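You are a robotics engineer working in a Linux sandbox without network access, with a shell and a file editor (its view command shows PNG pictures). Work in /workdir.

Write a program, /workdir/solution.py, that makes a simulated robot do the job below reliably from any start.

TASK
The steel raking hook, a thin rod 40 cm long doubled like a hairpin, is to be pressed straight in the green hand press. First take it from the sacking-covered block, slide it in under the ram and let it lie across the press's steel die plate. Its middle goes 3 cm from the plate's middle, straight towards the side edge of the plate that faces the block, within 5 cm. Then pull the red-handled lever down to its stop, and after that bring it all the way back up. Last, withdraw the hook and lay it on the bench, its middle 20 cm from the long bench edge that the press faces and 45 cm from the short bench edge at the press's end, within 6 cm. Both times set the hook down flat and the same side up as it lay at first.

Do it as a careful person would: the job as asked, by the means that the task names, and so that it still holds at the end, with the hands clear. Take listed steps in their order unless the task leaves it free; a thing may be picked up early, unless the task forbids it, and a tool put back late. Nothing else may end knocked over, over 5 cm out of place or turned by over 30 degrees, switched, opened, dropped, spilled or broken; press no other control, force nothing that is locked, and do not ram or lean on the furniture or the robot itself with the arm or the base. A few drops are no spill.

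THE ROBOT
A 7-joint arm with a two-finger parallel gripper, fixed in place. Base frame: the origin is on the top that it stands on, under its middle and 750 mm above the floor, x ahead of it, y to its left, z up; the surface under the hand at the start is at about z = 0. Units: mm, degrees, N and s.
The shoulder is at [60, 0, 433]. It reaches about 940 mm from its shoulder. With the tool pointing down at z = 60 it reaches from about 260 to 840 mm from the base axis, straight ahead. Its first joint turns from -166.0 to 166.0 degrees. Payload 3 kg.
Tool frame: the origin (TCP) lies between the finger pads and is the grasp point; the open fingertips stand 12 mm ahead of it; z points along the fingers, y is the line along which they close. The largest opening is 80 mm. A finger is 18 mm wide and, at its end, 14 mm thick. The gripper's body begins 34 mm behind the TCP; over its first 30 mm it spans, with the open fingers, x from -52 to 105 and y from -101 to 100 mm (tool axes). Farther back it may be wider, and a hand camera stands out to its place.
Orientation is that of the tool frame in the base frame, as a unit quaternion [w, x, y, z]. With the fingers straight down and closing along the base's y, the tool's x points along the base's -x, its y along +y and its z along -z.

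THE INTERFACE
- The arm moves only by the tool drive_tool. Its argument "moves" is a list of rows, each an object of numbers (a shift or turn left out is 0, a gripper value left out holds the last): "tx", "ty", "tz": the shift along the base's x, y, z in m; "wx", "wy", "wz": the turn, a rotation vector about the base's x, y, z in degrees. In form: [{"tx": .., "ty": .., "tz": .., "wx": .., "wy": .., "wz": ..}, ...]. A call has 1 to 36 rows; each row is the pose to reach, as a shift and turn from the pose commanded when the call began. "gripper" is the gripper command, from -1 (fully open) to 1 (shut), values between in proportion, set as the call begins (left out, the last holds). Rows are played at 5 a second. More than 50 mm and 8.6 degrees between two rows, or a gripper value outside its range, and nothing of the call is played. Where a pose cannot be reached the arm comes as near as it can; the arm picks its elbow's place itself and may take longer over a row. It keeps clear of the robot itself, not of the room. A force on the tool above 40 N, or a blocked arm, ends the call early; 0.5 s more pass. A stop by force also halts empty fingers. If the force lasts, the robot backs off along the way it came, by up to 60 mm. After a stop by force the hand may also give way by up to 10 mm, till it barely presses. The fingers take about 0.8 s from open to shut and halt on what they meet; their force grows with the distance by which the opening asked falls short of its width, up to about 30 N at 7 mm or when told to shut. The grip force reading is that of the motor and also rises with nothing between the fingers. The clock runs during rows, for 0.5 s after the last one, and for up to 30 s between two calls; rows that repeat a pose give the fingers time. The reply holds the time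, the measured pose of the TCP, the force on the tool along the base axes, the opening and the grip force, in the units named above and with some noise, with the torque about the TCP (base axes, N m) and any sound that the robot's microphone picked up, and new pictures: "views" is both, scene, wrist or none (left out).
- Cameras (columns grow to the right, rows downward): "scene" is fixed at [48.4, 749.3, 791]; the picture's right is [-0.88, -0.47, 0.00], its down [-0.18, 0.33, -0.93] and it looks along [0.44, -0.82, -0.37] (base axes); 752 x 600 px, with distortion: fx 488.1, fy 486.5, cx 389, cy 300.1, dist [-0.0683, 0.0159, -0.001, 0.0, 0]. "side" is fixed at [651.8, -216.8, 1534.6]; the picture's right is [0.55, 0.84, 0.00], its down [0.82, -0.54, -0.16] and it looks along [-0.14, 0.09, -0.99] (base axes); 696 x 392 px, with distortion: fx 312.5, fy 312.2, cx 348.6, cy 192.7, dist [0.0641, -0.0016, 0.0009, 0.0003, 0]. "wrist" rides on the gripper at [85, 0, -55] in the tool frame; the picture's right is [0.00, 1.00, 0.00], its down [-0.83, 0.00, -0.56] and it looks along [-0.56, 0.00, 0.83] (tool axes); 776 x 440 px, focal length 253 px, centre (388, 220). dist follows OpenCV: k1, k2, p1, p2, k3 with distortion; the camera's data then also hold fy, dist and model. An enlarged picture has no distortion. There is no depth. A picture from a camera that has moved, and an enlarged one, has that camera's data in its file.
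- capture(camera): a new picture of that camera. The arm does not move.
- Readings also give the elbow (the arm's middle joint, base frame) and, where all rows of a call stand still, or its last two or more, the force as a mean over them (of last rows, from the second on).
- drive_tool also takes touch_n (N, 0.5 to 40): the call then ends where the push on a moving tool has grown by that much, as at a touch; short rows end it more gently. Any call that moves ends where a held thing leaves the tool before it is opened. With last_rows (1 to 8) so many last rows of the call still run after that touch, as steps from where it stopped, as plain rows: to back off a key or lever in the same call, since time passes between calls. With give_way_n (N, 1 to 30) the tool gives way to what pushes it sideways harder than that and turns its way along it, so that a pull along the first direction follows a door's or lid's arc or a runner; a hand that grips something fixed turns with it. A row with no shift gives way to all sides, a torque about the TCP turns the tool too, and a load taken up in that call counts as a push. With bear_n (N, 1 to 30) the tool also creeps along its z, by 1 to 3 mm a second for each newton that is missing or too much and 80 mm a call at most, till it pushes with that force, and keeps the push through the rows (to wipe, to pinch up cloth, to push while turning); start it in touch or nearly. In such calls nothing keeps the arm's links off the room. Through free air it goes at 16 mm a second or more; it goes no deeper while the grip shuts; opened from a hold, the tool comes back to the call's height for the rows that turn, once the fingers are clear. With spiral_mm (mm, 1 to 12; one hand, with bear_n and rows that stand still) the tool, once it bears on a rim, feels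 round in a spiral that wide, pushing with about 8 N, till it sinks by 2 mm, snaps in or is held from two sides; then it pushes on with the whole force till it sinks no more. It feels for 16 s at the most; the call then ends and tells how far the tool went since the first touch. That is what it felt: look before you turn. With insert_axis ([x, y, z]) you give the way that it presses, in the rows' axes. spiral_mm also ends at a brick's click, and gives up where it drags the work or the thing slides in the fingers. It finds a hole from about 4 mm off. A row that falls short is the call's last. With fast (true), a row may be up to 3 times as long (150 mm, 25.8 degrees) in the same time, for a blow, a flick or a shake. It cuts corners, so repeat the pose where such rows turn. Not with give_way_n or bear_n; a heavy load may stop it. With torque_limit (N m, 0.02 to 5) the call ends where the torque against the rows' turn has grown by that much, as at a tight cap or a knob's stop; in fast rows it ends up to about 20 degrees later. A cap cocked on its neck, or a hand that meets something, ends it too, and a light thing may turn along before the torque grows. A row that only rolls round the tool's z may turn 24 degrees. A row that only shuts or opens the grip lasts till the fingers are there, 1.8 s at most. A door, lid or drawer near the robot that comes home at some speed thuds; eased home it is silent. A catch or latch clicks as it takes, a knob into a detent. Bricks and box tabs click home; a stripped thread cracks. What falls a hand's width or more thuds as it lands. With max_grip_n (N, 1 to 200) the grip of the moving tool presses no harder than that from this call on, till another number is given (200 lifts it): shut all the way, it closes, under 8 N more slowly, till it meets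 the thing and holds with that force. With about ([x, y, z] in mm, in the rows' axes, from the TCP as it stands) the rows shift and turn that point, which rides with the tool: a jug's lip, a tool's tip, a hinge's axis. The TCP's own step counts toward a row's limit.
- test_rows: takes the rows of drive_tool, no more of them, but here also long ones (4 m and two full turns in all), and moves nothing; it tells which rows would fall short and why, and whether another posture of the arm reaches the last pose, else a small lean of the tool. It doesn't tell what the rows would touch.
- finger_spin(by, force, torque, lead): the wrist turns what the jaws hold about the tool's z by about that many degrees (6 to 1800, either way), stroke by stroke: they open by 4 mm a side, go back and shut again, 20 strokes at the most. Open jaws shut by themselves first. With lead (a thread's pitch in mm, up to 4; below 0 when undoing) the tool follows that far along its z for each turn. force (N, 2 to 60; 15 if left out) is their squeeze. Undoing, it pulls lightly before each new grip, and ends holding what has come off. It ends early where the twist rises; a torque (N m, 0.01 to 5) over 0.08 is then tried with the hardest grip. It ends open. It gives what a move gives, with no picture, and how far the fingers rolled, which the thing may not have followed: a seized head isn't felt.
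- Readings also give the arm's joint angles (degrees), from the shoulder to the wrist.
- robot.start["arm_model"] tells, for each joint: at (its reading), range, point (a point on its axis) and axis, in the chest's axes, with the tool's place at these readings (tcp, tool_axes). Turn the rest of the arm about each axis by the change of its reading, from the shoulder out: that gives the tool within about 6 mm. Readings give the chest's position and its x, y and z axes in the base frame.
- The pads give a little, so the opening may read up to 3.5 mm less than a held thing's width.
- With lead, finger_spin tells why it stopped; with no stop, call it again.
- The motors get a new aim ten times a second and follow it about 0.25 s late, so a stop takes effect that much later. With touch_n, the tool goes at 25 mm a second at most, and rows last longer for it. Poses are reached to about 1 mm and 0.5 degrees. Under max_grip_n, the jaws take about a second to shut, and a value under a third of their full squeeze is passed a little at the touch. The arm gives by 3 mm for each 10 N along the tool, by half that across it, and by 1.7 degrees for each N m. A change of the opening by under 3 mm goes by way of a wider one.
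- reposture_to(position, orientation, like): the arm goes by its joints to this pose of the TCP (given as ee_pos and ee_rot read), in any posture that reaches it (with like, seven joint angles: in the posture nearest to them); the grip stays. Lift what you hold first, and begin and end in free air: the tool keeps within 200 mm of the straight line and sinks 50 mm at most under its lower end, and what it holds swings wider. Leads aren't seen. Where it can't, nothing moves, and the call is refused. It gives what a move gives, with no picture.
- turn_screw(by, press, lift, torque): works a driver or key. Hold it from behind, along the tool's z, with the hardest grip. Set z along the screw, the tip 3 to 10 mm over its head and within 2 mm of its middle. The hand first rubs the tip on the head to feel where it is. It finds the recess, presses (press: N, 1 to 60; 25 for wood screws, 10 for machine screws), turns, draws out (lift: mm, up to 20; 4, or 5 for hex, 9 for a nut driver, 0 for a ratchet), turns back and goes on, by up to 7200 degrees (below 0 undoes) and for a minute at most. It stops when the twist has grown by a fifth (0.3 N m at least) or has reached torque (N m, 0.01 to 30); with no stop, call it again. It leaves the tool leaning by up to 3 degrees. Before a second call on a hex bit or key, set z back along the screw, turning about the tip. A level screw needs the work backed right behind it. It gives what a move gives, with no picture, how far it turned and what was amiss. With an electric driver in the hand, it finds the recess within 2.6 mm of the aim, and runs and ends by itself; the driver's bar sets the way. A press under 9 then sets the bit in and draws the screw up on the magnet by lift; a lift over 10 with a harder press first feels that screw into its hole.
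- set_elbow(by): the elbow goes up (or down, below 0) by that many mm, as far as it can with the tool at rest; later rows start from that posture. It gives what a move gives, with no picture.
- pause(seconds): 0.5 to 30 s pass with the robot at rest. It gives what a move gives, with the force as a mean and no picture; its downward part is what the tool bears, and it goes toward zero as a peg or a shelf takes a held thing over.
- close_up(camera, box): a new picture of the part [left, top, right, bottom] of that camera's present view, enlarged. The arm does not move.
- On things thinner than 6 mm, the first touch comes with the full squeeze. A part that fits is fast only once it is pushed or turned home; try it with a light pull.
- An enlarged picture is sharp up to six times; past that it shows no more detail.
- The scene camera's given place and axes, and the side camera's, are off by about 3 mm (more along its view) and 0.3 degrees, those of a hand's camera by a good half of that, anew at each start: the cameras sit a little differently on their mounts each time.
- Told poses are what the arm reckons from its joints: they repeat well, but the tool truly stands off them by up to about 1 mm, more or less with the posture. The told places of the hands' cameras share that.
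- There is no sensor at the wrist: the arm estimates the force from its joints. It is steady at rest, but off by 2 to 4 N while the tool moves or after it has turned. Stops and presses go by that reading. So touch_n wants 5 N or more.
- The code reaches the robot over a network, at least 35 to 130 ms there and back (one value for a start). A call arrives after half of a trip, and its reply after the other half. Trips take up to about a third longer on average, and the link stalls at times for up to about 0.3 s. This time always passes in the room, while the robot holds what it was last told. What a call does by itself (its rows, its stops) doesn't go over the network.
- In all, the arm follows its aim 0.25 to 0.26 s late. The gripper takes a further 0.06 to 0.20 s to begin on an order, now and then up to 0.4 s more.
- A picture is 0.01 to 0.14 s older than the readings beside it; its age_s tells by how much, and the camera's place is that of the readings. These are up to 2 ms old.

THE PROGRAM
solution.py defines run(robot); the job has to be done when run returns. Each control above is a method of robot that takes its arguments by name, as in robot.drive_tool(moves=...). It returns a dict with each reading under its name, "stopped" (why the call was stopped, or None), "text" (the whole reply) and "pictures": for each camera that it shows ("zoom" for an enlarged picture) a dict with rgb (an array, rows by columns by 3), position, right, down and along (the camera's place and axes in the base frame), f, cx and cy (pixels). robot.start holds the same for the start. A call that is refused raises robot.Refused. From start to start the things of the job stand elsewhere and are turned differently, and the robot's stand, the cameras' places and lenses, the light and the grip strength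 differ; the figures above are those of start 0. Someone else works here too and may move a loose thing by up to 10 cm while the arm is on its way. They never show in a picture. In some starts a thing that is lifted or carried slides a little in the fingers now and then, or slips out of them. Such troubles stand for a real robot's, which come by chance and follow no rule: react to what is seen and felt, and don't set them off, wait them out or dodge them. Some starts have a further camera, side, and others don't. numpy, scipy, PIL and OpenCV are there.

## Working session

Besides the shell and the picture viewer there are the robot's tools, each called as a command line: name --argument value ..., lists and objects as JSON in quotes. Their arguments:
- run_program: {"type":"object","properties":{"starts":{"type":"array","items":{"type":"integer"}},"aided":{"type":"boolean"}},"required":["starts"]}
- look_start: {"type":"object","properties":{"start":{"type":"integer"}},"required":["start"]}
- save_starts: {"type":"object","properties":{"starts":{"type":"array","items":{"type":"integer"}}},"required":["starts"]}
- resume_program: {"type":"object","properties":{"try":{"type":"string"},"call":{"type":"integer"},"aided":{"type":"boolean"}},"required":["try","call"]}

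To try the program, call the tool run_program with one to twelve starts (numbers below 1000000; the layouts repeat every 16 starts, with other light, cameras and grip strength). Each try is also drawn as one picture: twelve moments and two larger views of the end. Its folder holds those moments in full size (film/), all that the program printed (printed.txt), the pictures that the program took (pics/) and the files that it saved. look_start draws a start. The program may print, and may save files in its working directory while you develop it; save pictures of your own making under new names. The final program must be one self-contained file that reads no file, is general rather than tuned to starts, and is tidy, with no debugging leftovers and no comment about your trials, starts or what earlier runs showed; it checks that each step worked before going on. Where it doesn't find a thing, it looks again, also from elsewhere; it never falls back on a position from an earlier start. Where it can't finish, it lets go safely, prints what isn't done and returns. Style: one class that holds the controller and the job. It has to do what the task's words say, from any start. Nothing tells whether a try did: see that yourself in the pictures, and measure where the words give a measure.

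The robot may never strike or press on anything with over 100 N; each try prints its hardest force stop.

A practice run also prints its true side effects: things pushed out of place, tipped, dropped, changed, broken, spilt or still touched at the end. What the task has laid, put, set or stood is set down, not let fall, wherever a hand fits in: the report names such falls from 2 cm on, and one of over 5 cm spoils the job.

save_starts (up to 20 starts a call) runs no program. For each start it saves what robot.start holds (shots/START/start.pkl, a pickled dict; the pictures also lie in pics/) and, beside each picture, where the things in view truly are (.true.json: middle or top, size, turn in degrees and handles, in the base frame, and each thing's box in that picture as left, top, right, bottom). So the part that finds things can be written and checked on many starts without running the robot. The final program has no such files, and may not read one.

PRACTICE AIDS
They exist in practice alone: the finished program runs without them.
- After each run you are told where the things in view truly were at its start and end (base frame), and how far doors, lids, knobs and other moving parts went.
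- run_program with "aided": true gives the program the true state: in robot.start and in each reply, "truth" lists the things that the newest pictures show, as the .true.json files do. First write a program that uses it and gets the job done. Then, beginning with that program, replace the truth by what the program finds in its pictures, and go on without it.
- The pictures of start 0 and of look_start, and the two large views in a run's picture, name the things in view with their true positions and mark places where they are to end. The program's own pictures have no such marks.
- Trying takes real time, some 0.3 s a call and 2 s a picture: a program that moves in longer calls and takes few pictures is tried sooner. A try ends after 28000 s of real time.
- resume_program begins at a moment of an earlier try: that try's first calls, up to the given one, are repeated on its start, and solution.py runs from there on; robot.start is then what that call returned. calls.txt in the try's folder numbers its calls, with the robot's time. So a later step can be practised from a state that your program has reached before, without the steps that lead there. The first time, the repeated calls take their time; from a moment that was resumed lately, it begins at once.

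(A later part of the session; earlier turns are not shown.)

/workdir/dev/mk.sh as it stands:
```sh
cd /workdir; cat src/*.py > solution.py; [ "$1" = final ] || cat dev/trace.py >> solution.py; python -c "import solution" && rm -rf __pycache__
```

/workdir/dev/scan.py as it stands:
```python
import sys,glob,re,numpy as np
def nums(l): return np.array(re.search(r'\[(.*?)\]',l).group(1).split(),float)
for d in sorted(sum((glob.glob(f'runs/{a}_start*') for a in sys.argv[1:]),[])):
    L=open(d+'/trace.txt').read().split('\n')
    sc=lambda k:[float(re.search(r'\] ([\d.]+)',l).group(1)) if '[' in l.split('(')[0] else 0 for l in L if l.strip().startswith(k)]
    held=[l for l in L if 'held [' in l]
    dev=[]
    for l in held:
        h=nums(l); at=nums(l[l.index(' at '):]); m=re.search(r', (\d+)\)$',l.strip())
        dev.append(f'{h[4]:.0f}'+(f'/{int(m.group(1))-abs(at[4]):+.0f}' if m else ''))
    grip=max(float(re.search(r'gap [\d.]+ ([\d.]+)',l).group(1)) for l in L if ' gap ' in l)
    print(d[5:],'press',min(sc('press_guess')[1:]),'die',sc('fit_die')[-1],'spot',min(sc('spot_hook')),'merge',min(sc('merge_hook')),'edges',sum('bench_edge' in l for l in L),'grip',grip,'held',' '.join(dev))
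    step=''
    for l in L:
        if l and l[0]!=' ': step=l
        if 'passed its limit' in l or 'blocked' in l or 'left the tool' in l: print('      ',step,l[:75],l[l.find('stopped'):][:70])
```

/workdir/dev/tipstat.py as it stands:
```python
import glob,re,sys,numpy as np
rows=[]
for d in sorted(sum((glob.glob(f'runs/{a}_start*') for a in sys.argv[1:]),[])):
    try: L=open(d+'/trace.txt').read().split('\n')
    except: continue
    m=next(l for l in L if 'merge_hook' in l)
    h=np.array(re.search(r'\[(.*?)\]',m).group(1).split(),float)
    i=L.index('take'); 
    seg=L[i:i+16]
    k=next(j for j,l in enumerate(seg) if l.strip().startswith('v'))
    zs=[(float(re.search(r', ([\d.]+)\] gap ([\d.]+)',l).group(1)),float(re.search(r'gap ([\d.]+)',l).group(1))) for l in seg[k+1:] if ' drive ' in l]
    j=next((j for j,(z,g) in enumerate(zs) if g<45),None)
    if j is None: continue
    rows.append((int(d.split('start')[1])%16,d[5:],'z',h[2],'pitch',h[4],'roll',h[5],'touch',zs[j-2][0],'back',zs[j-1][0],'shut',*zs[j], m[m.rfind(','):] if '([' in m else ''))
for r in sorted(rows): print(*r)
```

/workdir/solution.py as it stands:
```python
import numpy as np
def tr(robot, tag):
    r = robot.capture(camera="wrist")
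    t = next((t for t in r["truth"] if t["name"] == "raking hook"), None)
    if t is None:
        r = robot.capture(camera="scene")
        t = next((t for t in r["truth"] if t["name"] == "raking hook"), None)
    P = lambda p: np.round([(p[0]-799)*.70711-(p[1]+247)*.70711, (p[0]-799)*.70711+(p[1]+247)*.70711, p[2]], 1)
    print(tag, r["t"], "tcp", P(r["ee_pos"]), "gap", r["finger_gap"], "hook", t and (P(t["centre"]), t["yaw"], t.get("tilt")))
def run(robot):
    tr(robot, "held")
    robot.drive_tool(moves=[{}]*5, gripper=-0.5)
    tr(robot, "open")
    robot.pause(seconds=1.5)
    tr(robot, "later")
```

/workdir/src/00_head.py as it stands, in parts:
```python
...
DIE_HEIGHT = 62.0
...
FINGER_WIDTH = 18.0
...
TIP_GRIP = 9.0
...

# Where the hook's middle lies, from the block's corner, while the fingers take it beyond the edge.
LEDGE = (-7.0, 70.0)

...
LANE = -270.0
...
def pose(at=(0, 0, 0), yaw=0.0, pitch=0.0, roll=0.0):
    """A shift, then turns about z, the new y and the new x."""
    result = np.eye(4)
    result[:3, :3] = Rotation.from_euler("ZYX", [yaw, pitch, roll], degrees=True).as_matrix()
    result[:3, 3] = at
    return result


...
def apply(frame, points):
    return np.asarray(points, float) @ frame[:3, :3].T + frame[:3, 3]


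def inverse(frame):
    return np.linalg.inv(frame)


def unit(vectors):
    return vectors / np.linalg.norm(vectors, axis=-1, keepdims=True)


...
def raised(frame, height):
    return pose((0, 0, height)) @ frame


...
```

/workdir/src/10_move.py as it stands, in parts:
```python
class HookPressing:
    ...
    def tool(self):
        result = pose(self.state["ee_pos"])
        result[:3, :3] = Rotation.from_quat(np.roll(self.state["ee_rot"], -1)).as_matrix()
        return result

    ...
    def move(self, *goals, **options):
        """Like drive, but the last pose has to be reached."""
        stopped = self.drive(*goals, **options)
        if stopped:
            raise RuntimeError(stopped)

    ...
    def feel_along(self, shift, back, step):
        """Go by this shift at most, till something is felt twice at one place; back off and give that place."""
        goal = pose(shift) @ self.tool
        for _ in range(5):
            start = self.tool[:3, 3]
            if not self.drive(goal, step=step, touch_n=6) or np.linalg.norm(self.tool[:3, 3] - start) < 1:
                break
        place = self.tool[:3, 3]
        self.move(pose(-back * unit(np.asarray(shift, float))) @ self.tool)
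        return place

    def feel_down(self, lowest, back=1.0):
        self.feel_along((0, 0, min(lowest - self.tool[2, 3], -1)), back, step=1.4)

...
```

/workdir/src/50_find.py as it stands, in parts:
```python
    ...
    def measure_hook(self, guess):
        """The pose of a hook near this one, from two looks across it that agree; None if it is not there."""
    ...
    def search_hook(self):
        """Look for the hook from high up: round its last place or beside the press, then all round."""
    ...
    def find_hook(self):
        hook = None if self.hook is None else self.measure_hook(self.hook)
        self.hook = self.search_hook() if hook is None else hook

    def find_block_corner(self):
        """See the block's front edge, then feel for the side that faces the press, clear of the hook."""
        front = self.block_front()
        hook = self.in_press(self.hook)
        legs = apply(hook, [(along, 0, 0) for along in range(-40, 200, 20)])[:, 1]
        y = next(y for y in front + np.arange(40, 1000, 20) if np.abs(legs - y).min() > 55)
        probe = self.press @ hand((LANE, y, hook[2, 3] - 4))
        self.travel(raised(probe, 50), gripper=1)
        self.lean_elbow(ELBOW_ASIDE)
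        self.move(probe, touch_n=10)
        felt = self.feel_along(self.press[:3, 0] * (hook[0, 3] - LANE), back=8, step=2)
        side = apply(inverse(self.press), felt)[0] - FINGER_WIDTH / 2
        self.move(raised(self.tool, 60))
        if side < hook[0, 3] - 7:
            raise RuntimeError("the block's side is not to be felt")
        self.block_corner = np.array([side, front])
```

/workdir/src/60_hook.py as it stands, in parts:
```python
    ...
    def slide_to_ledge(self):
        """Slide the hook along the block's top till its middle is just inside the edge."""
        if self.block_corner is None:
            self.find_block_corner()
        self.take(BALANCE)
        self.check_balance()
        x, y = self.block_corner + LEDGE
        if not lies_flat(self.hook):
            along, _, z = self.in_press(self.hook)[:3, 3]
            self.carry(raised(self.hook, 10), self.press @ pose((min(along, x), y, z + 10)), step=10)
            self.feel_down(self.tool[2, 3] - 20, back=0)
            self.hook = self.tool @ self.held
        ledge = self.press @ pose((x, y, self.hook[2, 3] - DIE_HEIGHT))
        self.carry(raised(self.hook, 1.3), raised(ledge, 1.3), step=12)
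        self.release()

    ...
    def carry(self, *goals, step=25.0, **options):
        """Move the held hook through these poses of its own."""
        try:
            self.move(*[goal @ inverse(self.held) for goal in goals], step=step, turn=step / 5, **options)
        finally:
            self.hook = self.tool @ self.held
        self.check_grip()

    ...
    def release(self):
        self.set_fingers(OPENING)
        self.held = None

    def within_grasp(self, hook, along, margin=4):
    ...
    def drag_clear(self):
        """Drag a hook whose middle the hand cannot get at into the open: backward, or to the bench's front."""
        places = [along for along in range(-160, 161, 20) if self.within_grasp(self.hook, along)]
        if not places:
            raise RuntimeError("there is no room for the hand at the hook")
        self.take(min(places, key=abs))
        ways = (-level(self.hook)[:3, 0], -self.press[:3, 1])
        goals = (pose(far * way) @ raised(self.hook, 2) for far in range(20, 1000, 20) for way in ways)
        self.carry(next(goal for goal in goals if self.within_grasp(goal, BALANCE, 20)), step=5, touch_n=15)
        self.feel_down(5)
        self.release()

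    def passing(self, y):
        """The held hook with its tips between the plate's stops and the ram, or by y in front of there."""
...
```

resume_program --try "runs/037_start90" --call 39 --aided true

```text
start 90: the program crashed; ended at 76 s after 1 calls; force stops 0; side effects: rake is still touched; picture: runs/038_start90/film.png
truly, at the start (base frame, mm): raking hook middle [534.0, 201.0, 188.0], turned -36.0 degrees; press die top [799.0, -247.0, 62.0], turned -45.0 degrees; press lever middle [929.0, -211.0, 456.0], turned to -0.0 degrees (shut 0.0, open 85.0); bench's press end top [516.0, -474.0, 0.0], turned -45.0 degrees
truly, at the end (base frame, mm): raking hook middle [617.0, 110.0, 189.0], turned -44.0 degrees; press die top [799.0, -247.0, 62.0], turned -45.0 degrees; press lever middle [929.0, -211.0, 456.0], turned to -0.0 degrees (shut 0.0, open 85.0); bench's press end top [516.0, -474.0, 0.0], turned -45.0 degrees; laid set's two-tab leaf middle [591.0, 395.0, 188.0], turned 53.0 degrees; laid set's pin middle [575.0, 407.0, 189.0], turned 53.0 degrees; laid set's three-tab leaf middle [560.0, 419.0, 188.0], turned -127.0 degrees; press ram middle [799.0, -247.0, 281.0], slid to -0.0 (shut 0.0, open 86.0)
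truly, parts that move: press lever turns from 0 (shut) to 85 (open) degrees: -0 at the start, -0 to -0 on the way, -0 at the end; press ram slides from 0 (shut) to 86 (open) mm: -0 at the start, -0 to -0 on the way, -0 at the end
Traceback (most recent call last):
  File "solution.py", line 11, in run
    tr(robot, "held")
    ~~^^^^^^^^^^^^^^^
  File "solution.py", line 9, in tr
    print(tag, r["t"], "tcp", P(r["ee_pos"]), "gap", r["finger_gap"], "hook", t and (P(t["centre"]), t["yaw"], t.get("tilt")))
               ~^^^^^
KeyError: 't'
```

```bash
cd /workdir; cat > dev/ledge.py <<'EOF'
import glob,re,sys,numpy as np
T={0:(532,199,-24),1:(585,250,-43),2:(498,234,-57),3:(523,199,-40),4:(457,208,-51),5:(440,235,-49),6:(503,190,-42),7:(503,190,-42),8:(479,167,-44),9:(580,245,-42),10:(534,201,-36),11:(503,190,-42),12:(463,229,-40),13:(524,248,-43),14:(503,190,-42),15:(533,245,-32)}
def tcp(l): return np.array(re.search(r'\[(.*?)\]',l).group(1).split(','),float)
rows=[]
for d in sorted(sum((glob.glob(f'runs/{a}_start*') for a in sys.argv[1:]),[])):
    try: L=open(d+'/trace.txt').read().split('\n'); j=L.index('take_at_ledge')
    except: continue
    if L[:j].count('take')>1: continue
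    n=int(d.split('start')[1]); x,y,a=T[n%16]; ax=np.array([np.cos(np.radians(a)),np.sin(np.radians(a))])
    g=tcp(L[j-3]); r=tcp(L[j-2]); along=(g[:2]-(x,y))@ax
    px=lambda p:(p[0]-799)*.70711-(p[1]+247)*.70711
    gap=lambda l:re.search(r'gap ([\d.]+ [\d.]+)',l).group(1)
    c=float(re.search(r'corner \[ *(\S+)',"\n".join(L)).group(1))
    m=np.array(re.search(r'\[(.*?)\]',next(l for l in L if 'merge_hook' in l)).group(1).split(),float)
    held=next(l for l in L[j:] if 'held [' in l); h=np.array(re.search(r'\[(.*?)\]',held).group(1).split(),float)
    rows.append((px(r)-along,f'{d[5:]} along {along:.1f} est {(m[:2]-(x,y))@ax:.1f} dz {m[2]-188:.1f} tcp {px(r):.1f} c {c} gap {gap(L[j-3])} deep {px(tcp(L[j+3]))-(px(r)-along):.1f} {gap(L[j+3])[:4]} droop {h[4]:.0f}'))
rows.sort()
for r in rows[:4]+rows[-8:]: print('%.1f'%r[0],r[1])
v=np.array([r[0] for r in rows]); print(len(v),v.mean(),v.std())
EOF
python dev/ledge.py 027 028 029 033 034 035 037
```

```text
-390.5 034_start69 along -1.2 est 1.5 dz -3.3 tcp -391.7 c -380.3 gap 31.5 22.7 deep 20.7 30.8 droop 1
-389.9 033_start72 along -0.5 est 1.1 dz -3.3 tcp -390.4 c -382.3 gap 31.7 40.4 deep 21.6 30.4 droop 1
-389.8 027_start51 along -1.0 est 1.5 dz 1.2 tcp -390.8 c -383.0 gap 31.7 24.6 deep 20.1 30.6 droop 1
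-389.3 037_start96 along -1.6 est 1.0 dz 0.3 tcp -390.9 c -382.2 gap 31.5 35.0 deep 19.9 30.4 droop -0
-384.5 029_start59 along -6.7 est -3.6 dz -1.3 tcp -391.2 c -381.2 gap 31.7 41.6 deep 14.9 30.9 droop 0
-384.1 037_start95 along -6.1 est -2.4 dz -2.2 tcp -390.3 c -378.4 gap 31.7 40.1 deep 14.8 30.7 droop 1
-383.6 034_start71 along -6.8 est -4.1 dz 0.8 tcp -390.4 c -380.8 gap 31.9 23.3 deep 14.4 30.9 droop -1
-383.3 027_start49 along -7.3 est -5.0 dz -5.6 tcp -390.6 c -382.0 gap 31.7 37.3 deep 13.6 30.9 droop 0
-383.3 034_start62 along -7.4 est -5.0 dz -1.3 tcp -390.7 c -380.1 gap 31.9 34.8 deep 13.7 31.2 droop 0
-382.7 034_start66 along -6.2 est -2.6 dz -0.6 tcp -388.9 c -378.2 gap 31.8 29.2 deep 15.1 30.8 droop 0
-382.6 037_start94 along -7.7 est -4.2 dz 0.3 tcp -390.3 c -379.9 gap 32.0 37.7 deep 13.9 30.8 droop -0
-381.4 037_start90 along -7.1 est -3.6 dz -2.2 tcp -388.5 c -379.9 gap 31.9 22.3 deep 14.9 35.2 droop -8
45 -386.4538927608515 2.0700632512632198
```

```bash
cd /workdir; cat > dev/gapdiff.py <<'EOF'
import glob,re,sys,numpy as np,collections
c=collections.Counter()
for d in sorted(sum((glob.glob(f'runs/{a}_start*') for a in sys.argv[1:]),[])):
    try: L=open(d+'/trace.txt').read().split('\n'); j=L.index('take_at_ledge')
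    except: continue
    gap=lambda l:float(re.search(r'gap ([\d.]+)',l).group(1))
    c[round(gap(L[j-2])-gap(L[j-3]),1)]+=1
print(sorted(c.items()))
c=collections.Counter()
for d in sorted(sum((glob.glob(f'runs/{a}_start*') for a in sys.argv[1:]),[])):
    try: L=open(d+'/trace.txt').read().split('\n')
    except: continue
    g=[(float(m.group(1)),l) for l in L for m in [re.search(r'gap ([\d.]+)',l)] if m]
    for (a,_),(b,l) in zip(g,g[1:]):
        if 20<a<40 and 20<b<40 and abs(a-b)>0.05 and not re.search(r', [456]\d\d\.\d\] gap',l): print(d[5:],a,b,l[:50])
EOF
python dev/gapdiff.py 027 028 029 033 034 035 037 | head -30
sed -i 's/^LEDGE = (-7.0, 70.0)/LEDGE = (-18.0, 70.0)/' src/00_head.py; sh dev/mk.sh; grep -n "^LEDGE" solution.py
```

```text
[(-0.3, 1), (0.0, 45)]
027_start49 30.9 30.4    #49 drive 87.4 [588.9, -276.2, 87.8] gap 30.4 3
027_start50 30.4 30.0    #48 drive 96.1 [473.1, -162.0, 220.0] gap 30.0 
027_start50 30.0 29.6    #52 drive 101.5 [705.8, -153.8, 89.5] gap 29.6 
027_start54 30.8 30.6    #52 drive 96.5 [710.6, -158.0, 89.0] gap 30.6 2
027_start55 30.5 30.2    #49 drive 88.0 [588.6, -276.1, 89.4] gap 30.2 4
028_start56 30.7 30.5    #52 drive 90.1 [472.8, -163.3, 218.1] gap 30.5 
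028_start56 37.0 36.7    #76 drive 126.2 [621.0, -73.6, 67.1] gap 36.7 2
028_start56 31.9 31.7    #137 drive 283.7 [540.2, -441.2, 48.8] gap 31.7
029_start58 31.7 31.4    #41 drive 76.8 [610.4, 115.9, 198.8] gap 31.4 3
033_start72 30.4 30.1    #48 drive 94.5 [621.2, 96.3, 218.6] gap 30.1 40
033_start72 30.1 30.4    #50 drive 95.4 [621.3, 96.4, 218.8] gap 30.4 40
033_start72 30.4 30.1    #51 drive 98.5 [474.9, -162.8, 218.4] gap 30.1 
033_start72 30.1 29.9    #53 drive 101.0 [592.7, -279.4, 88.5] gap 29.9 
034_start60 36.8 36.6    #73 drive 136.7 [706.8, -155.4, 66.6] gap 36.6 
034_start60 36.8 36.6    #116 drive 258.2 [631.2, -80.1, 27.0] gap 36.6 
034_start62 36.8 36.7    #71 drive 130.4 [706.1, -154.9, 66.1] gap 36.7 
034_start62 36.9 36.8    #114 drive 250.6 [631.6, -79.0, 27.3] gap 36.8 
034_start63 30.8 30.2    #47 drive 85.9 [473.3, -161.0, 218.6] gap 30.2 
034_start64 36.8 36.6    #115 drive 251.3 [628.6, -80.2, 66.9] gap 36.6 
034_start65 30.7 30.4    #50 drive 93.0 [586.6, -274.7, 88.2] gap 30.4 2
034_start65 31.9 31.6    #132 drive 278.8 [577.4, -265.7, 86.0] gap 31.6
034_start66 37.0 36.8    #72 drive 134.3 [705.6, -154.9, 65.9] gap 36.8 
034_start67 30.8 30.1    #54 drive 97.2 [711.5, -157.9, 54.6] gap 30.1 4
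034_start69 30.8 30.4    #53 drive 99.1 [708.2, -156.8, 89.9] gap 30.4 2
034_start71 38.4 31.9    #40 drive 75.8 [494.7, 191.0, 197.0] gap 31.9 2
034_start71 30.9 30.6    #51 drive 94.7 [589.4, -277.5, 88.3] gap 30.6 2
034_start73 30.7 30.4    #55 drive 100.1 [711.0, -157.8, 56.1] gap 30.4 
034_start73 37.0 36.6    #71 drive 131.4 [708.3, -154.5, 65.9] gap 36.6 
035_start74 37.0 36.9    #73 drive 139.5 [628.6, -74.2, 66.9] gap 36.9 2
51:LEDGE = (-18.0, 70.0)
```

run_program --starts '[69,90,99]'

```text
start 69: the program ran to its end; ended at 303 s after 144 calls; force stops 0; side effects: none; picture: runs/039_start69/film.png
truly, at the start (base frame, mm): raking hook middle [440.0, 235.0, 188.0], turned -49.0 degrees; press die top [799.0, -247.0, 62.0], turned -45.0 degrees; press lever middle [929.0, -211.0, 456.0], turned to -0.0 degrees (shut 0.0, open 85.0); bench's press end top [516.0, -474.0, 0.0], turned -45.0 degrees
truly, at the end (base frame, mm): raking hook middle [548.0, -433.0, 3.0], turned -43.0 degrees; press die top [799.0, -247.0, 62.0], turned -45.0 degrees; press lever middle [929.0, -211.0, 456.0], turned to -0.0 degrees (shut 0.0, open 85.0); bench's press end top [516.0, -474.0, 0.0], turned -45.0 degrees; press ram middle [799.0, -247.0, 281.0], slid to 0.0 (shut 0.0, open 86.0)
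truly, parts that move: press lever turns from 0 (shut) to 85 (open) degrees: -0 at the start, -0 to 81.9 on the way, -0 at the end; press ram slides from 0 (shut) to 86 (open) mm: -0 at the start, -0 to 82.8 on the way, 0 at the end; hinge's free leaf turns from 178 (shut) to 0 (open) degrees: -0 at the start, -0 to -0 on the way, -0 at the end; hinge's free leaf turns from 178 (shut) to 0 (open) degrees: -0 at the start, -0 to -0 on the way, -0 at the end; hinge's free leaf turns from 178 (shut) to 0 (open) degrees: -0 at the start, -0 to -0 on the way, -0 at the end
hook lies across the die plate, 3 mm from its place
lever pulled by 82 degrees and brought back up
hook lies on the bench, 2 mm from its place
done

start 90: the program ran to its end; ended at 299 s after 143 calls; force stops 0; side effects: none; picture: runs/039_start90/film.png
truly, at the start (base frame, mm): raking hook middle [534.0, 201.0, 188.0], turned -36.0 degrees; press die top [799.0, -247.0, 62.0], turned -45.0 degrees; press lever middle [929.0, -211.0, 456.0], turned to -0.0 degrees (shut 0.0, open 85.0); bench's press end top [516.0, -474.0, 0.0], turned -45.0 degrees
truly, at the end (base frame, mm): raking hook middle [546.0, -444.0, 3.0], turned -43.0 degrees; press die top [799.0, -247.0, 62.0], turned -45.0 degrees; press lever middle [929.0, -211.0, 456.0], turned to -0.0 degrees (shut 0.0, open 85.0); bench's press end top [516.0, -474.0, 0.0], turned -45.0 degrees; press ram middle [799.0, -247.0, 281.0], slid to 0.0 (shut 0.0, open 86.0)
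truly, parts that move: press lever turns from 0 (shut) to 85 (open) degrees: -0 at the start, -0 to 81.8 on the way, -0 at the end; press ram slides from 0 (shut) to 86 (open) mm: -0 at the start, -0 to 82.7 on the way, 0 at the end; hinge's free leaf turns from 178 (shut) to 0 (open) degrees: -0 at the start, -0 to -0 on the way, -0 at the end; hinge's free leaf turns from 178 (shut) to 0 (open) degrees: -0 at the start, -0 to -0 on the way, -0 at the end; hinge's free leaf turns from 178 (shut) to 0 (open) degrees: -0 at the start, -0 to -0 on the way, -0 at the end
hook lies across the die plate, 2 mm from its place
lever pulled by 81 degrees and brought back up
hook lies on the bench, 2 mm from its place
done

start 99: the program ran to its end; ended at 327 s after 162 calls; force stops 0; side effects: none; picture: runs/039_start99/film.png
truly, at the start (base frame, mm): raking hook middle [523.0, 199.0, 188.0], turned -40.0 degrees; press die top [799.0, -247.0, 62.0], turned -45.0 degrees; press lever middle [929.0, -211.0, 456.0], turned to -0.0 degrees (shut 0.0, open 85.0); bench's press end top [516.0, -474.0, 0.0], turned -45.0 degrees
truly, at the end (base frame, mm): raking hook middle [551.0, -443.0, 3.0], turned -43.0 degrees; press die top [799.0, -247.0, 62.0], turned -45.0 degrees; press lever middle [929.0, -211.0, 456.0], turned to -0.0 degrees (shut 0.0, open 85.0); bench's press end top [516.0, -474.0, 0.0], turned -45.0 degrees; press ram middle [799.0, -247.0, 281.0], slid to 0.0 (shut 0.0, open 86.0)
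truly, parts that move: press lever turns from 0 (shut) to 85 (open) degrees: -0 at the start, -0 to 82 on the way, -0 at the end; press ram slides from 0 (shut) to 86 (open) mm: -0 at the start, -0 to 82.9 on the way, 0 at the end; hinge's free leaf turns from 178 (shut) to 0 (open) degrees: -0 at the start, -0 to -0 on the way, -0 at the end; hinge's free leaf turns from 178 (shut) to 0 (open) degrees: -0 at the start, -0 to -0 on the way, -0 at the end; hinge's free leaf turns from 178 (shut) to 0 (open) degrees: -0 at the start, -0 to -0 on the way, -0 at the end
load_press: stopped in row 11: the held thing left the tool; the commanded pose is now the measured one
hook lies across the die plate, 1 mm from its place
lever pulled by 82 degrees and brought back up
hook lies on the bench, 2 mm from its place
not confirmed: which side is up; the hook slipped from the fingers, and its sides look alike
done
```

```bash
cd /workdir; python dev/scan.py 039; python dev/ledge.py 039 | head -3; python dev/tipstat.py 039; awk '/^take$/{f=1} f{print; n++} n>24{exit}' runs/039_start99/trace.txt | cut -c1-170; echo; grep -A16 take_at_ledge runs/039_start69/trace.txt | cut -c1-130
```

```text
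039_start69 press 0.7 die 0.7 spot 0.77 merge 0.8 edges 2 grip 23.5 held -2 -5 -6 -10 -1 1
039_start90 press 0.67 die 0.8 spot 0.97 merge 0.97 edges 2 grip 22.4 held 0 -0 0 0 -0 0
039_start99 press 0.76 die 0.73 spot 0.91 merge 0.91 edges 2 grip 25.8 held -7 -13 -15 -17 0 -0
       take    #41 drive 76.6 [587.7, 139.0, 202.9] gap 15.2 0.0 F [0.9, -0.4, 1.2] el  stopped in row 11: the held thing left the tool; the command 
-401.7 039_start69 along -1.4 est 1.3 dz -3.4 tcp -403.1 c -379.9 gap 31.5 22.9 deep 31.2 30.0 droop -2
-393.8 039_start90 along -6.4 est -3.4 dz -1.6 tcp -400.2 c -380.3 gap 31.9 22.0 deep 26.3 30.1 droop 0
-401.7 039_start69 along -1.4 est 1.3 dz -3.4 tcp -403.1 c -379.9 gap 31.5 22.9 deep 31.2 30.0 droop -2
3 039_start99 z 189.3 pitch -0.3 roll 0.6 touch 198.0 back 199.3 shut 198.3 31.6 
5 039_start69 z 184.6 pitch -0.5 roll -0.3 touch 196.7 back 197.1 shut 196.9 31.5 
10 039_start90 z 186.4 pitch -0.2 roll 0.2 touch 197.4 back 198.6 shut 198.6 31.9 
take
   #31 drive 57.0 [520.1, 198.7, 268.4] gap 60.1 0.0 F [-0.4, 1.2, 1.1] el 737 [ 14   7   9 137  -3  36  67]  
   #32 repos 58.5 [520.0, 198.6, 267.9] gap 60.1 0.0 F [-0.3, 0.1, 0.3] el 736 [-14   9  36 137 -10  36  72]  
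   #33 drive 59.9 [519.8, 198.5, 318.6] gap 60.1 0.1 F [0.1, -0.1, -1.1] el 748 [-14   1  38 136  -1  42  65]  
   #34 drive 62.5 [520.4, 198.0, 268.4] gap 60.1 0.1 F [-0.8, 0.6, 2.0] el 736 [-13   8  36 137  -8  36  70]  
   v12 look
   #36 drive 65.3 [519.5, 197.9, 217.0] gap 60.1 0.1 F [-0.2, 1.2, -0.1] el 717 [-10  16  31 137 -17  30  77]  
   #37 drive 69.2 [519.3, 198.0, 198.0] gap 60.1 0.2 F [0.2, -0.5, 0.1] el 708 [ -8  19  29 137 -20  28  79] stopped in row 17: the force on the tool changed by as much  
   #38 drive 70.6 [519.7, 198.3, 198.0] gap 60.1 0.1 F [0.2, -0.8, 0.5] el 708 [ -8  19  29 137 -20  28  79] stopped in row 4: the force on the tool changed by as much a 
   #39 drive 71.3 [519.2, 197.2, 199.3] gap 60.1 0.1 F [0.1, -0.3, -0.7] el 709 [ -8  19  29 137 -20  28  78]  
   #40 drive 73.9 [519.3, 197.2, 198.3] gap 31.6 24.9 F [0.2, -0.3, -0.6] el 709 [ -8  19  29 137 -20  28  79]  
   #41 drive 76.6 [587.7, 139.0, 202.9] gap 15.2 0.0 F [0.9, -0.4, 1.2] el 693 [-11  24  25 127 -19  33  72] stopped in row 11: the held thing left the tool; the command 
let_go
   #42 drive 78.8 [588.4, 138.8, 203.1] gap 0.0 19.8 F [-0.3, -1.0, 1.5] el 693 [-11  24  25 127 -19  33  72]  
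   #43 drive 81.0 [588.3, 138.9, 203.0] gap 60.1 0.0 F [-0.2, -0.7, 0.5] el 693 [-11  24  25 127 -19  33  72]  
   #44 drive 82.0 [588.1, 139.1, 269.2] gap 60.1 0.2 F [-0.8, -0.6, -0.7] el 719 [-14  15  29 127 -12  40  67]  
find_hook
   #45 drive 83.3 [587.8, 139.0, 394.0] gap 60.1 0.0 F [0.5, -1.7, -0.6] el 746 [-15   2  30 122  -2  57  60]  
   #46 drive 84.9 [560.1, 271.0, 393.9] gap 60.1 0.1 F [0.6, -1.0, 0.1] el 739 [ -6   7  35 117  -5  57  90]  
   v13 look
   spot_hook [ -0.2 -12.4  -6.   -1.8  -0.1  -0.1] 0.91 None
   #48 drive 88.0 [455.0, 163.3, 393.8] gap 60.1 0.2 F [0.5, 0.2, -0.8] el 754 [ -8 -21  29 144  12  55  43]  
   v14 look
   spot_hook [ -0.7 -12.7  -2.8  -1.5   0.3   0.4] 1.0 None
   merge_hook [581.2 128.5 189.2 -45.9  -0.5   1.2] 0.91 None

take_at_ledge
   #42 drive 82.1 [620.1, 98.4, 201.1] gap 59.7 0.1 F [-0.1, 0.3, -0.1] el 686 [ -4  25  14 123 -10  33  62]  
   #43 drive 83.7 [620.3, 98.3, 187.1] gap 59.7 0.1 F [0.1, -0.1, 0.6] el 679 [ -3  27  13 123 -11  31  62]  
   #44 drive 86.5 [620.3, 98.3, 187.3] gap 30.0 23.0 F [-0.2, -0.1, 0.4] el 680 [ -3  27  13 123 -11  31  62]  
   #45 drive 87.8 [619.7, 98.2, 217.7] gap 30.0 22.9 F [-0.1, -0.4, -1.8] el 693 [ -4  23  14 123  -9  35  62]  
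watch_held
   v13 look
   held [-29.7  -0.7  -1.4   0.1  -1.9   0.1] at [598.2 118.7 216.3 -44.9  -1.9  -0. ] None
   #47 drive 88.7 [620.2, 98.0, 216.5] gap 30.0 23.3 F [-0.7, -0.6, -1.8] el 692 [ -5  23  15 122  -7  36  60]  
   #48 drive 92.1 [478.1, -168.3, 216.9] gap 29.6 22.5 F [0.6, -2.0, -2.9] el 735 [-28   8   5 146   0  28  23]  
watch_held
   v14 look
   held [-29.9  -1.2  -3.    0.4  -4.9   0.1] at [ 456.1 -148.   215.   -44.6   -3.     0.1] None
   #50 drive 94.5 [581.4, -271.3, 88.9] gap 29.6 23.1 F [-0.2, -0.3, -1.3] el 616 [-31  41   3 116  -6  22  22]  
rest_on_die
watch_held
   v15 look
```

```bash
cd /workdir; python - <<'EOF'
def sub(p,a,b):
    s=open(p).read(); assert s.count(a)==1,(p,a,s.count(a)); open(p,'w').write(s.replace(a,b))
sub('src/00_head.py','LEDGE = (-18.0, 70.0)','LEDGE = (-11.0, 70.0)')
sub('src/00_head.py','''# Where the hook's middle lies, from the block's corner, while the fingers take it beyond the edge.
''','''# Where the hook's middle lies, from the block's corner, while the fingers take it beyond the edge:
# far enough inside not to tip, near enough to the fingers not to droop.
''')
sub('src/10_move.py','''        self.held = None
''','''        self.felt = None
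        self.held = None
''')
sub('src/10_move.py','''till something is felt twice at one place; back off and give that place."""''','''till something is felt twice at one place; note that place and back off."""''')
sub('src/10_move.py','''        place = self.tool[:3, 3]
        self.move(pose(-back * unit(np.asarray(shift, float))) @ self.tool)
        return place
''','''        self.felt = self.tool[:3, 3]
        self.move(pose(-back * unit(np.asarray(shift, float))) @ self.tool)
''')
sub('src/50_find.py','''        felt = self.feel_along(self.press[:3, 0] * (hook[0, 3] - LANE), back=8, step=2)
        side = apply(inverse(self.press), felt)[0] - FINGER_WIDTH / 2
''','''        self.feel_along(self.press[:3, 0] * (hook[0, 3] - LANE), back=8, step=2)
        side = apply(inverse(self.press), self.felt)[0] - FINGER_WIDTH / 2
''')
sub('src/50_find.py','''        hook = None if self.hook is None else self.measure_hook(self.hook)
        self.hook = self.search_hook() if hook is None else hook
''','''        last = self.hook
        hook = None if last is None else self.measure_hook(last)
        self.hook = self.search_hook() if hook is None else hook
        if last is not None and self.hook[2, 3] < last[2, 3] - 30:
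            self.has_fallen = True
''')
sub('src/60_hook.py','''        ledge = self.press @ pose((x, y, self.hook[2, 3] - DIE_HEIGHT))
        self.carry(raised(self.hook, 1.3), raised(ledge, 1.3), step=12)
''','''        height = self.felt[2] - TIP_GRIP + 1.1
        ledge = self.press @ pose((x, y, height - DIE_HEIGHT))
        self.carry(raised(self.hook, height - self.hook[2, 3]), ledge, step=12)
''')
sub('src/80_job.py','''                self.feel_down(5)
            else:
                self.has_fallen = True
''','''                self.feel_down(5)
                self.hook = self.tool @ self.held
''')
sub('src/80_job.py','the hook slipped from the fingers, and its sides look alike','the hook has fallen, and its sides look alike')
EOF
sh dev/mk.sh; grep -n "felt" solution.py | head -20
```

```text
190:        self.felt = None
250:        """Go by this shift at most, till something is felt twice at one place; note that place and back off."""
256:        self.felt = self.tool[:3, 3]
758:        side = apply(inverse(self.press), self.felt)[0] - FINGER_WIDTH / 2
761:            raise RuntimeError("the block's side is not to be felt")
839:        height = self.felt[2] - TIP_GRIP + 1.1
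877:        """Lower the held hook to this pose till it or the fingertips are felt to rest, and let go."""
```

run_program --starts '[101,102,103,104,105,106,107,108,109,110,111,115]'

```text
start 101: the program ran to its end; ended at 306 s after 142 calls; force stops 0; side effects: none; picture: runs/040_start101/film.png
truly, at the start (base frame, mm): raking hook middle [440.0, 235.0, 188.0], turned -49.0 degrees; press die top [799.0, -247.0, 62.0], turned -45.0 degrees; press lever middle [929.0, -211.0, 456.0], turned to -0.0 degrees (shut 0.0, open 85.0); bench's press end top [516.0, -474.0, 0.0], turned -45.0 degrees
truly, at the end (base frame, mm): raking hook middle [549.0, -440.0, 3.0], turned -43.0 degrees; press die top [799.0, -247.0, 62.0], turned -45.0 degrees; press lever middle [929.0, -211.0, 456.0], turned to -0.0 degrees (shut 0.0, open 85.0); bench's press end top [516.0, -474.0, 0.0], turned -45.0 degrees; press ram middle [799.0, -247.0, 281.0], slid to 0.0 (shut 0.0, open 86.0)
truly, parts that move: press lever turns from 0 (shut) to 85 (open) degrees: -0 at the start, -0 to 81.7 on the way, -0 at the end; press ram slides from 0 (shut) to 86 (open) mm: -0 at the start, -0 to 82.7 on the way, 0 at the end; hinge's free leaf turns from 178 (shut) to 0 (open) degrees: -0 at the start, -0 to -0 on the way, -0 at the end; hinge's free leaf turns from 178 (shut) to 0 (open) degrees: -0 at the start, -0 to -0 on the way, -0 at the end; hinge's free leaf turns from 178 (shut) to 0 (open) degrees: -0 at the start, -0 to -0 on the way, -0 at the end
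hook lies across the die plate, 2 mm from its place
lever pulled by 82 degrees and brought back up
hook lies on the bench, 2 mm from its place
done

start 102: the program ran to its end; ended at 307 s after 142 calls; force stops 0; side effects: none; picture: runs/040_start102/film.png
truly, at the start (base frame, mm): raking hook middle [503.0, 190.0, 188.0], turned -42.0 degrees; press die top [799.0, -247.0, 62.0], turned -45.0 degrees; press lever middle [929.0, -211.0, 456.0], turned to -0.0 degrees (shut 0.0, open 85.0); bench's press end top [516.0, -474.0, 0.0], turned -45.0 degrees
truly, at the end (base frame, mm): raking hook middle [550.0, -442.0, 3.0], turned -44.0 degrees; press die top [799.0, -247.0, 62.0], turned -45.0 degrees; press lever middle [929.0, -211.0, 456.0], turned to -0.0 degrees (shut 0.0, open 85.0); bench's press end top [516.0, -474.0, 0.0], turned -45.0 degrees; press ram middle [799.0, -247.0, 281.0], slid to 0.0 (shut 0.0, open 86.0)
truly, parts that move: press lever turns from 0 (shut) to 85 (open) degrees: -0 at the start, -0 to 81.8 on the way, -0 at the end; press ram slides from 0 (shut) to 86 (open) mm: -0 at the start, -0 to 82.7 on the way, 0 at the end; hinge's free leaf turns from 178 (shut) to 0 (open) degrees: -0 at the start, -0 to -0 on the way, -0 at the end; hinge's free leaf turns from 178 (shut) to 0 (open) degrees: -0 at the start, -0 to -0 on the way, -0 at the end; hinge's free leaf turns from 178 (shut) to 0 (open) degrees: -0 at the start, -0 to -0 on the way, -0 at the end
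hook lies across the die plate, 0 mm from its place
lever pulled by 82 degrees and brought back up
hook lies on the bench, 1 mm from its place
done

start 103: the program ran to its end; ended at 295 s after 143 calls; force stops 0; side effects: none; picture: runs/040_start103/film.png
truly, at the start (base frame, mm): raking hook middle [503.0, 190.0, 188.0], turned -42.0 degrees; press die top [799.0, -247.0, 62.0], turned -45.0 degrees; press lever middle [929.0, -211.0, 456.0], turned to -0.0 degrees (shut 0.0, open 85.0); bench's press end top [516.0, -474.0, 0.0], turned -45.0 degrees
truly, at the end (base frame, mm): raking hook middle [553.0, -443.0, 3.0], turned -43.0 degrees; press die top [799.0, -247.0, 62.0], turned -45.0 degrees; press lever middle [929.0, -211.0, 456.0], turned to -0.0 degrees (shut 0.0, open 85.0); bench's press end top [516.0, -474.0, 0.0], turned -45.0 degrees; press ram middle [799.0, -247.0, 281.0], slid to 0.0 (shut 0.0, open 86.0)
truly, parts that move: press lever turns from 0 (shut) to 85 (open) degrees: -0 at the start, -0 to 81.6 on the way, -0 at the end; press ram slides from 0 (shut) to 86 (open) mm: -0 at the start, -0 to 82.6 on the way, 0 at the end; hinge's free leaf turns from 178 (shut) to 0 (open) degrees: -0 at the start, -0 to -0 on the way, -0 at the end; hinge's free leaf turns from 178 (shut) to 0 (open) degrees: -0 at the start, -0 to -0 on the way, -0 at the end; hinge's free leaf turns from 178 (shut) to 0 (open) degrees: -0 at the start, -0 to -0 on the way, -0 at the end
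hook lies across the die plate, 1 mm from its place
lever pulled by 81 degrees and brought back up
hook lies on the bench, 1 mm from its place
done

start 104: the program ran to its end; ended at 311 s after 148 calls; force stops 0; side effects: none; picture: runs/040_start104/film.png
truly, at the start (base frame, mm): raking hook middle [479.0, 167.0, 188.0], turned -44.0 degrees; press die top [799.0, -247.0, 62.0], turned -45.0 degrees; press lever middle [929.0, -211.0, 456.0], turned to -0.0 degrees (shut 0.0, open 85.0); bench's press end top [516.0, -474.0, 0.0], turned -45.0 degrees
truly, at the end (base frame, mm): raking hook middle [545.0, -437.0, 3.0], turned -43.0 degrees; press die top [799.0, -247.0, 62.0], turned -45.0 degrees; press lever middle [929.0, -211.0, 456.0], turned to -0.0 degrees (shut 0.0, open 85.0); bench's press end top [516.0, -474.0, 0.0], turned -45.0 degrees; press ram middle [799.0, -247.0, 281.0], slid to 0.0 (shut 0.0, open 86.0)
truly, parts that move: press lever turns from 0 (shut) to 85 (open) degrees: -0 at the start, -0 to 81.9 on the way, -0 at the end; press ram slides from 0 (shut) to 86 (open) mm: -0 at the start, -0 to 82.9 on the way, 0 at the end; hinge's free leaf turns from 178 (shut) to 0 (open) degrees: -0 at the start, -0 to -0 on the way, -0 at the end
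hook lies across the die plate, 1 mm from its place
lever pulled by 82 degrees and brought back up
hook lies on the bench, 4 mm from its place
done

start 105: the program ran to its end; ended at 297 s after 143 calls; force stops 0; side effects: none; picture: runs/040_start105/film.png
truly, at the start (base frame, mm): raking hook middle [580.0, 245.0, 188.0], turned -42.0 degrees; press die top [799.0, -247.0, 62.0], turned -45.0 degrees; press lever middle [929.0, -211.0, 456.0], turned to -0.0 degrees (shut 0.0, open 85.0); bench's press end top [516.0, -474.0, 0.0], turned -45.0 degrees
truly, at the end (base frame, mm): raking hook middle [547.0, -439.0, 3.0], turned -43.0 degrees; press die top [799.0, -247.0, 62.0], turned -45.0 degrees; press lever middle [929.0, -211.0, 456.0], turned to -0.0 degrees (shut 0.0, open 85.0); bench's press end top [516.0, -474.0, 0.0], turned -45.0 degrees; press ram middle [799.0, -247.0, 281.0], slid to 0.0 (shut 0.0, open 86.0)
truly, parts that move: press lever turns from 0 (shut) to 85 (open) degrees: -0 at the start, -0 to 81.9 on the way, -0 at the end; press ram slides from 0 (shut) to 86 (open) mm: -0 at the start, -0 to 82.9 on the way, 0 at the end
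hook lies across the die plate, 1 mm from its place
lever pulled by 82 degrees and brought back up
hook lies on the bench, 1 mm from its place
done

start 106: the program ran to its end; ended at 298 s after 145 calls; force stops 0; side effects: none; picture: runs/040_start106/film.png
truly, at the start (base frame, mm): raking hook middle [534.0, 201.0, 188.0], turned -36.0 degrees; press die top [799.0, -247.0, 62.0], turned -45.0 degrees; press lever middle [929.0, -211.0, 456.0], turned to -0.0 degrees (shut 0.0, open 85.0); bench's press end top [516.0, -474.0, 0.0], turned -45.0 degrees
truly, at the end (base frame, mm): raking hook middle [551.0, -441.0, 3.0], turned -43.0 degrees; press die top [799.0, -247.0, 62.0], turned -45.0 degrees; press lever middle [929.0, -211.0, 456.0], turned to -0.0 degrees (shut 0.0, open 85.0); bench's press end top [516.0, -474.0, 0.0], turned -45.0 degrees; press ram middle [799.0, -247.0, 281.0], slid to 0.0 (shut 0.0, open 86.0)
truly, parts that move: press lever turns from 0 (shut) to 85 (open) degrees: -0 at the start, -0 to 81.7 on the way, -0 at the end; press ram slides from 0 (shut) to 86 (open) mm: -0 at the start, -0 to 82.7 on the way, 0 at the end; hinge's free leaf turns from 178 (shut) to 0 (open) degrees: -0 at the start, -0 to -0 on the way, -0 at the end; hinge's free leaf turns from 178 (shut) to 0 (open) degrees: -0 at the start, -0 to -0 on the way, -0 at the end; hinge's free leaf turns from 178 (shut) to 0 (open) degrees: -0 at the start, -0 to -0 on the way, -0 at the end
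hook lies across the die plate, 1 mm from its place
lever pulled by 82 degrees and brought back up
hook lies on the bench, 2 mm from its place
done

start 107: the program ran to its end; ended at 305 s after 144 calls; force stops 0; side effects: none; picture: runs/040_start107/film.png
truly, at the start (base frame, mm): raking hook middle [503.0, 190.0, 188.0], turned -42.0 degrees; press die top [799.0, -247.0, 62.0], turned -45.0 degrees; press lever middle [929.0, -211.0, 456.0], turned to -0.0 degrees (shut 0.0, open 85.0); bench's press end top [516.0, -474.0, 0.0], turned -45.0 degrees
truly, at the end (base frame, mm): raking hook middle [549.0, -445.0, 3.0], turned -43.0 degrees; press die top [799.0, -247.0, 62.0], turned -45.0 degrees; press lever middle [929.0, -211.0, 456.0], turned to -0.0 degrees (shut 0.0, open 85.0); bench's press end top [516.0, -474.0, 0.0], turned -45.0 degrees; press ram middle [799.0, -247.0, 281.0], slid to 0.0 (shut 0.0, open 86.0)
truly, parts that move: press lever turns from 0 (shut) to 85 (open) degrees: -0 at the start, -0 to 81.8 on the way, -0 at the end; press ram slides from 0 (shut) to 86 (open) mm: -0 at the start, -0 to 82.7 on the way, 0 at the end; hinge's free leaf turns from 178 (shut) to 0 (open) degrees: -0 at the start, -0 to -0 on the way, -0 at the end
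hook lies across the die plate, 1 mm from its place
lever pulled by 82 degrees and brought back up
hook lies on the bench, 1 mm from its place
done

start 108: the program ran to its end; ended at 302 s after 142 calls; force stops 0; side effects: none; picture: runs/040_start108/film.png
truly, at the start (base frame, mm): raking hook middle [463.0, 229.0, 188.0], turned -40.0 degrees; press die top [799.0, -247.0, 62.0], turned -45.0 degrees; press lever middle [929.0, -211.0, 456.0], turned to -0.0 degrees (shut 0.0, open 85.0); bench's press end top [516.0, -474.0, 0.0], turned -45.0 degrees
truly, at the end (base frame, mm): raking hook middle [548.0, -441.0, 3.0], turned -43.0 degrees; press die top [799.0, -247.0, 62.0], turned -45.0 degrees; press lever middle [929.0, -211.0, 456.0], turned to -0.0 degrees (shut 0.0, open 85.0); bench's press end top [516.0, -474.0, 0.0], turned -45.0 degrees; press ram middle [799.0, -247.0, 281.0], slid to 0.0 (shut 0.0, open 86.0)
truly, parts that move: press lever turns from 0 (shut) to 85 (open) degrees: -0 at the start, -0 to 81.8 on the way, -0 at the end; press ram slides from 0 (shut) to 86 (open) mm: -0 at the start, -0 to 82.7 on the way, 0 at the end; hinge's free leaf turns from 178 (shut) to 0 (open) degrees: -0 at the start, -0 to -0 on the way, -0 at the end; hinge's free leaf turns from 178 (shut) to 0 (open) degrees: -0 at the start, -0 to -0 on the way, -0 at the end; hinge's free leaf turns from 178 (shut) to 0 (open) degrees: -0 at the start, -0 to -0 on the way, -0 at the end
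hook lies across the die plate, 1 mm from its place
lever pulled by 82 degrees and brought back up
hook lies on the bench, 1 mm from its place
done

start 109: the program ran to its end; ended at 295 s after 144 calls; force stops 0; side effects: none; picture: runs/040_start109/film.png
truly, at the start (base frame, mm): raking hook middle [524.0, 248.0, 188.0], turned -43.0 degrees; press die top [799.0, -247.0, 62.0], turned -45.0 degrees; press lever middle [929.0, -211.0, 456.0], turned to -0.0 degrees (shut 0.0, open 85.0); bench's press end top [516.0, -474.0, 0.0], turned -45.0 degrees
truly, at the end (base frame, mm): raking hook middle [549.0, -440.0, 3.0], turned -43.0 degrees; press die top [799.0, -247.0, 62.0], turned -45.0 degrees; press lever middle [929.0, -211.0, 456.0], turned to -0.0 degrees (shut 0.0, open 85.0); bench's press end top [516.0, -474.0, 0.0], turned -45.0 degrees; press ram middle [799.0, -247.0, 281.0], slid to 0.0 (shut 0.0, open 86.0)
truly, parts that move: press lever turns from 0 (shut) to 85 (open) degrees: -0 at the start, -0 to 81.9 on the way, -0 at the end; press ram slides from 0 (shut) to 86 (open) mm: -0 at the start, -0 to 82.8 on the way, 0 at the end
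hook lies across the die plate, 2 mm from its place
lever pulled by 82 degrees and brought back up
hook lies on the bench, 2 mm from its place
done

start 110: the program ran to its end; ended at 303 s after 143 calls; force stops 1, the hardest at 40 N; side effects: none; picture: runs/040_start110/film.png
truly, at the start (base frame, mm): raking hook middle [503.0, 190.0, 188.0], turned -42.0 degrees; press die top [799.0, -247.0, 62.0], turned -45.0 degrees; press lever middle [929.0, -211.0, 456.0], turned to -0.0 degrees (shut 0.0, open 85.0); bench's press end top [516.0, -474.0, 0.0], turned -45.0 degrees
truly, at the end (base frame, mm): raking hook middle [542.0, -434.0, 3.0], turned -43.0 degrees; press die top [799.0, -247.0, 62.0], turned -45.0 degrees; press lever middle [929.0, -211.0, 456.0], turned to -0.0 degrees (shut 0.0, open 85.0); bench's press end top [516.0, -474.0, 0.0], turned -45.0 degrees; press ram middle [799.0, -247.0, 281.0], slid to 0.0 (shut 0.0, open 86.0)
truly, parts that move: press lever turns from 0 (shut) to 85 (open) degrees: -0 at the start, -0 to 81.8 on the way, -0 at the end; press ram slides from 0 (shut) to 86 (open) mm: -0 at the start, -0 to 82.8 on the way, 0 at the end; hinge's free leaf turns from 178 (shut) to 0 (open) degrees: -0 at the start, -0 to -0 on the way, -0 at the end
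hook lies across the die plate, 1 mm from its place
lever pulled by 82 degrees and brought back up
hook lies on the bench, 7 mm from its place
done

start 111: the program ran to its end; ended at 307 s after 145 calls; force stops 0; side effects: none; picture: runs/040_start111/film.png
truly, at the start (base frame, mm): raking hook middle [533.0, 245.0, 188.0], turned -32.0 degrees; press die top [799.0, -247.0, 62.0], turned -45.0 degrees; press lever middle [929.0, -211.0, 456.0], turned to -0.0 degrees (shut 0.0, open 85.0); bench's press end top [516.0, -474.0, 0.0], turned -45.0 degrees
truly, at the end (base frame, mm): raking hook middle [546.0, -438.0, 3.0], turned -43.0 degrees; press die top [799.0, -247.0, 62.0], turned -45.0 degrees; press lever middle [929.0, -211.0, 456.0], turned to -0.0 degrees (shut 0.0, open 85.0); bench's press end top [516.0, -474.0, 0.0], turned -45.0 degrees; press ram middle [799.0, -247.0, 281.0], slid to 0.0 (shut 0.0, open 86.0)
truly, parts that move: press lever turns from 0 (shut) to 85 (open) degrees: -0 at the start, -0 to 81.8 on the way, -0 at the end; press ram slides from 0 (shut) to 86 (open) mm: -0 at the start, -0 to 82.8 on the way, 0 at the end; hinge's free leaf turns from 178 (shut) to 0 (open) degrees: -0 at the start, -0 to -0 on the way, -0 at the end; hinge's free leaf turns from 178 (shut) to 0 (open) degrees: -0 at the start, -0 to -0 on the way, -0 at the end; hinge's free leaf turns from 178 (shut) to 0 (open) degrees: -0 at the start, -0 to -0 on the way, -0 at the end
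hook lies across the die plate, 1 mm from its place
lever pulled by 82 degrees and brought back up
hook lies on the bench, 2 mm from its place
done

start 115: the program ran to its end; ended at 298 s after 143 calls; force stops 0; side effects: none; picture: runs/040_start115/film.png
truly, at the start (base frame, mm): raking hook middle [523.0, 199.0, 188.0], turned -40.0 degrees; press die top [799.0, -247.0, 62.0], turned -45.0 degrees; press lever middle [929.0, -211.0, 456.0], turned to -0.0 degrees (shut 0.0, open 85.0); bench's press end top [516.0, -474.0, 0.0], turned -45.0 degrees
truly, at the end (base frame, mm): raking hook middle [547.0, -441.0, 3.0], turned -43.0 degrees; press die top [799.0, -247.0, 62.0], turned -45.0 degrees; press lever middle [929.0, -211.0, 456.0], turned to -0.0 degrees (shut 0.0, open 85.0); bench's press end top [516.0, -474.0, 0.0], turned -45.0 degrees; press ram middle [799.0, -247.0, 281.0], slid to 0.0 (shut 0.0, open 86.0)
truly, parts that move: press lever turns from 0 (shut) to 85 (open) degrees: -0 at the start, -0 to 81.6 on the way, -0 at the end; press ram slides from 0 (shut) to 86 (open) mm: -0 at the start, -0 to 82.6 on the way, 0 at the end; hinge's free leaf turns from 178 (shut) to 0 (open) degrees: -0 at the start, -0 to -0 on the way, -0 at the end; hinge's free leaf turns from 178 (shut) to 0 (open) degrees: -0 at the start, -0 to -0 on the way, -0 at the end; hinge's free leaf turns from 178 (shut) to 0 (open) degrees: -0 at the start, -0 to -0 on the way, -0 at the end
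hook lies across the die plate, 1 mm from its place
lever pulled by 81 degrees and brought back up
hook lies on the bench, 1 mm from its place
done
```

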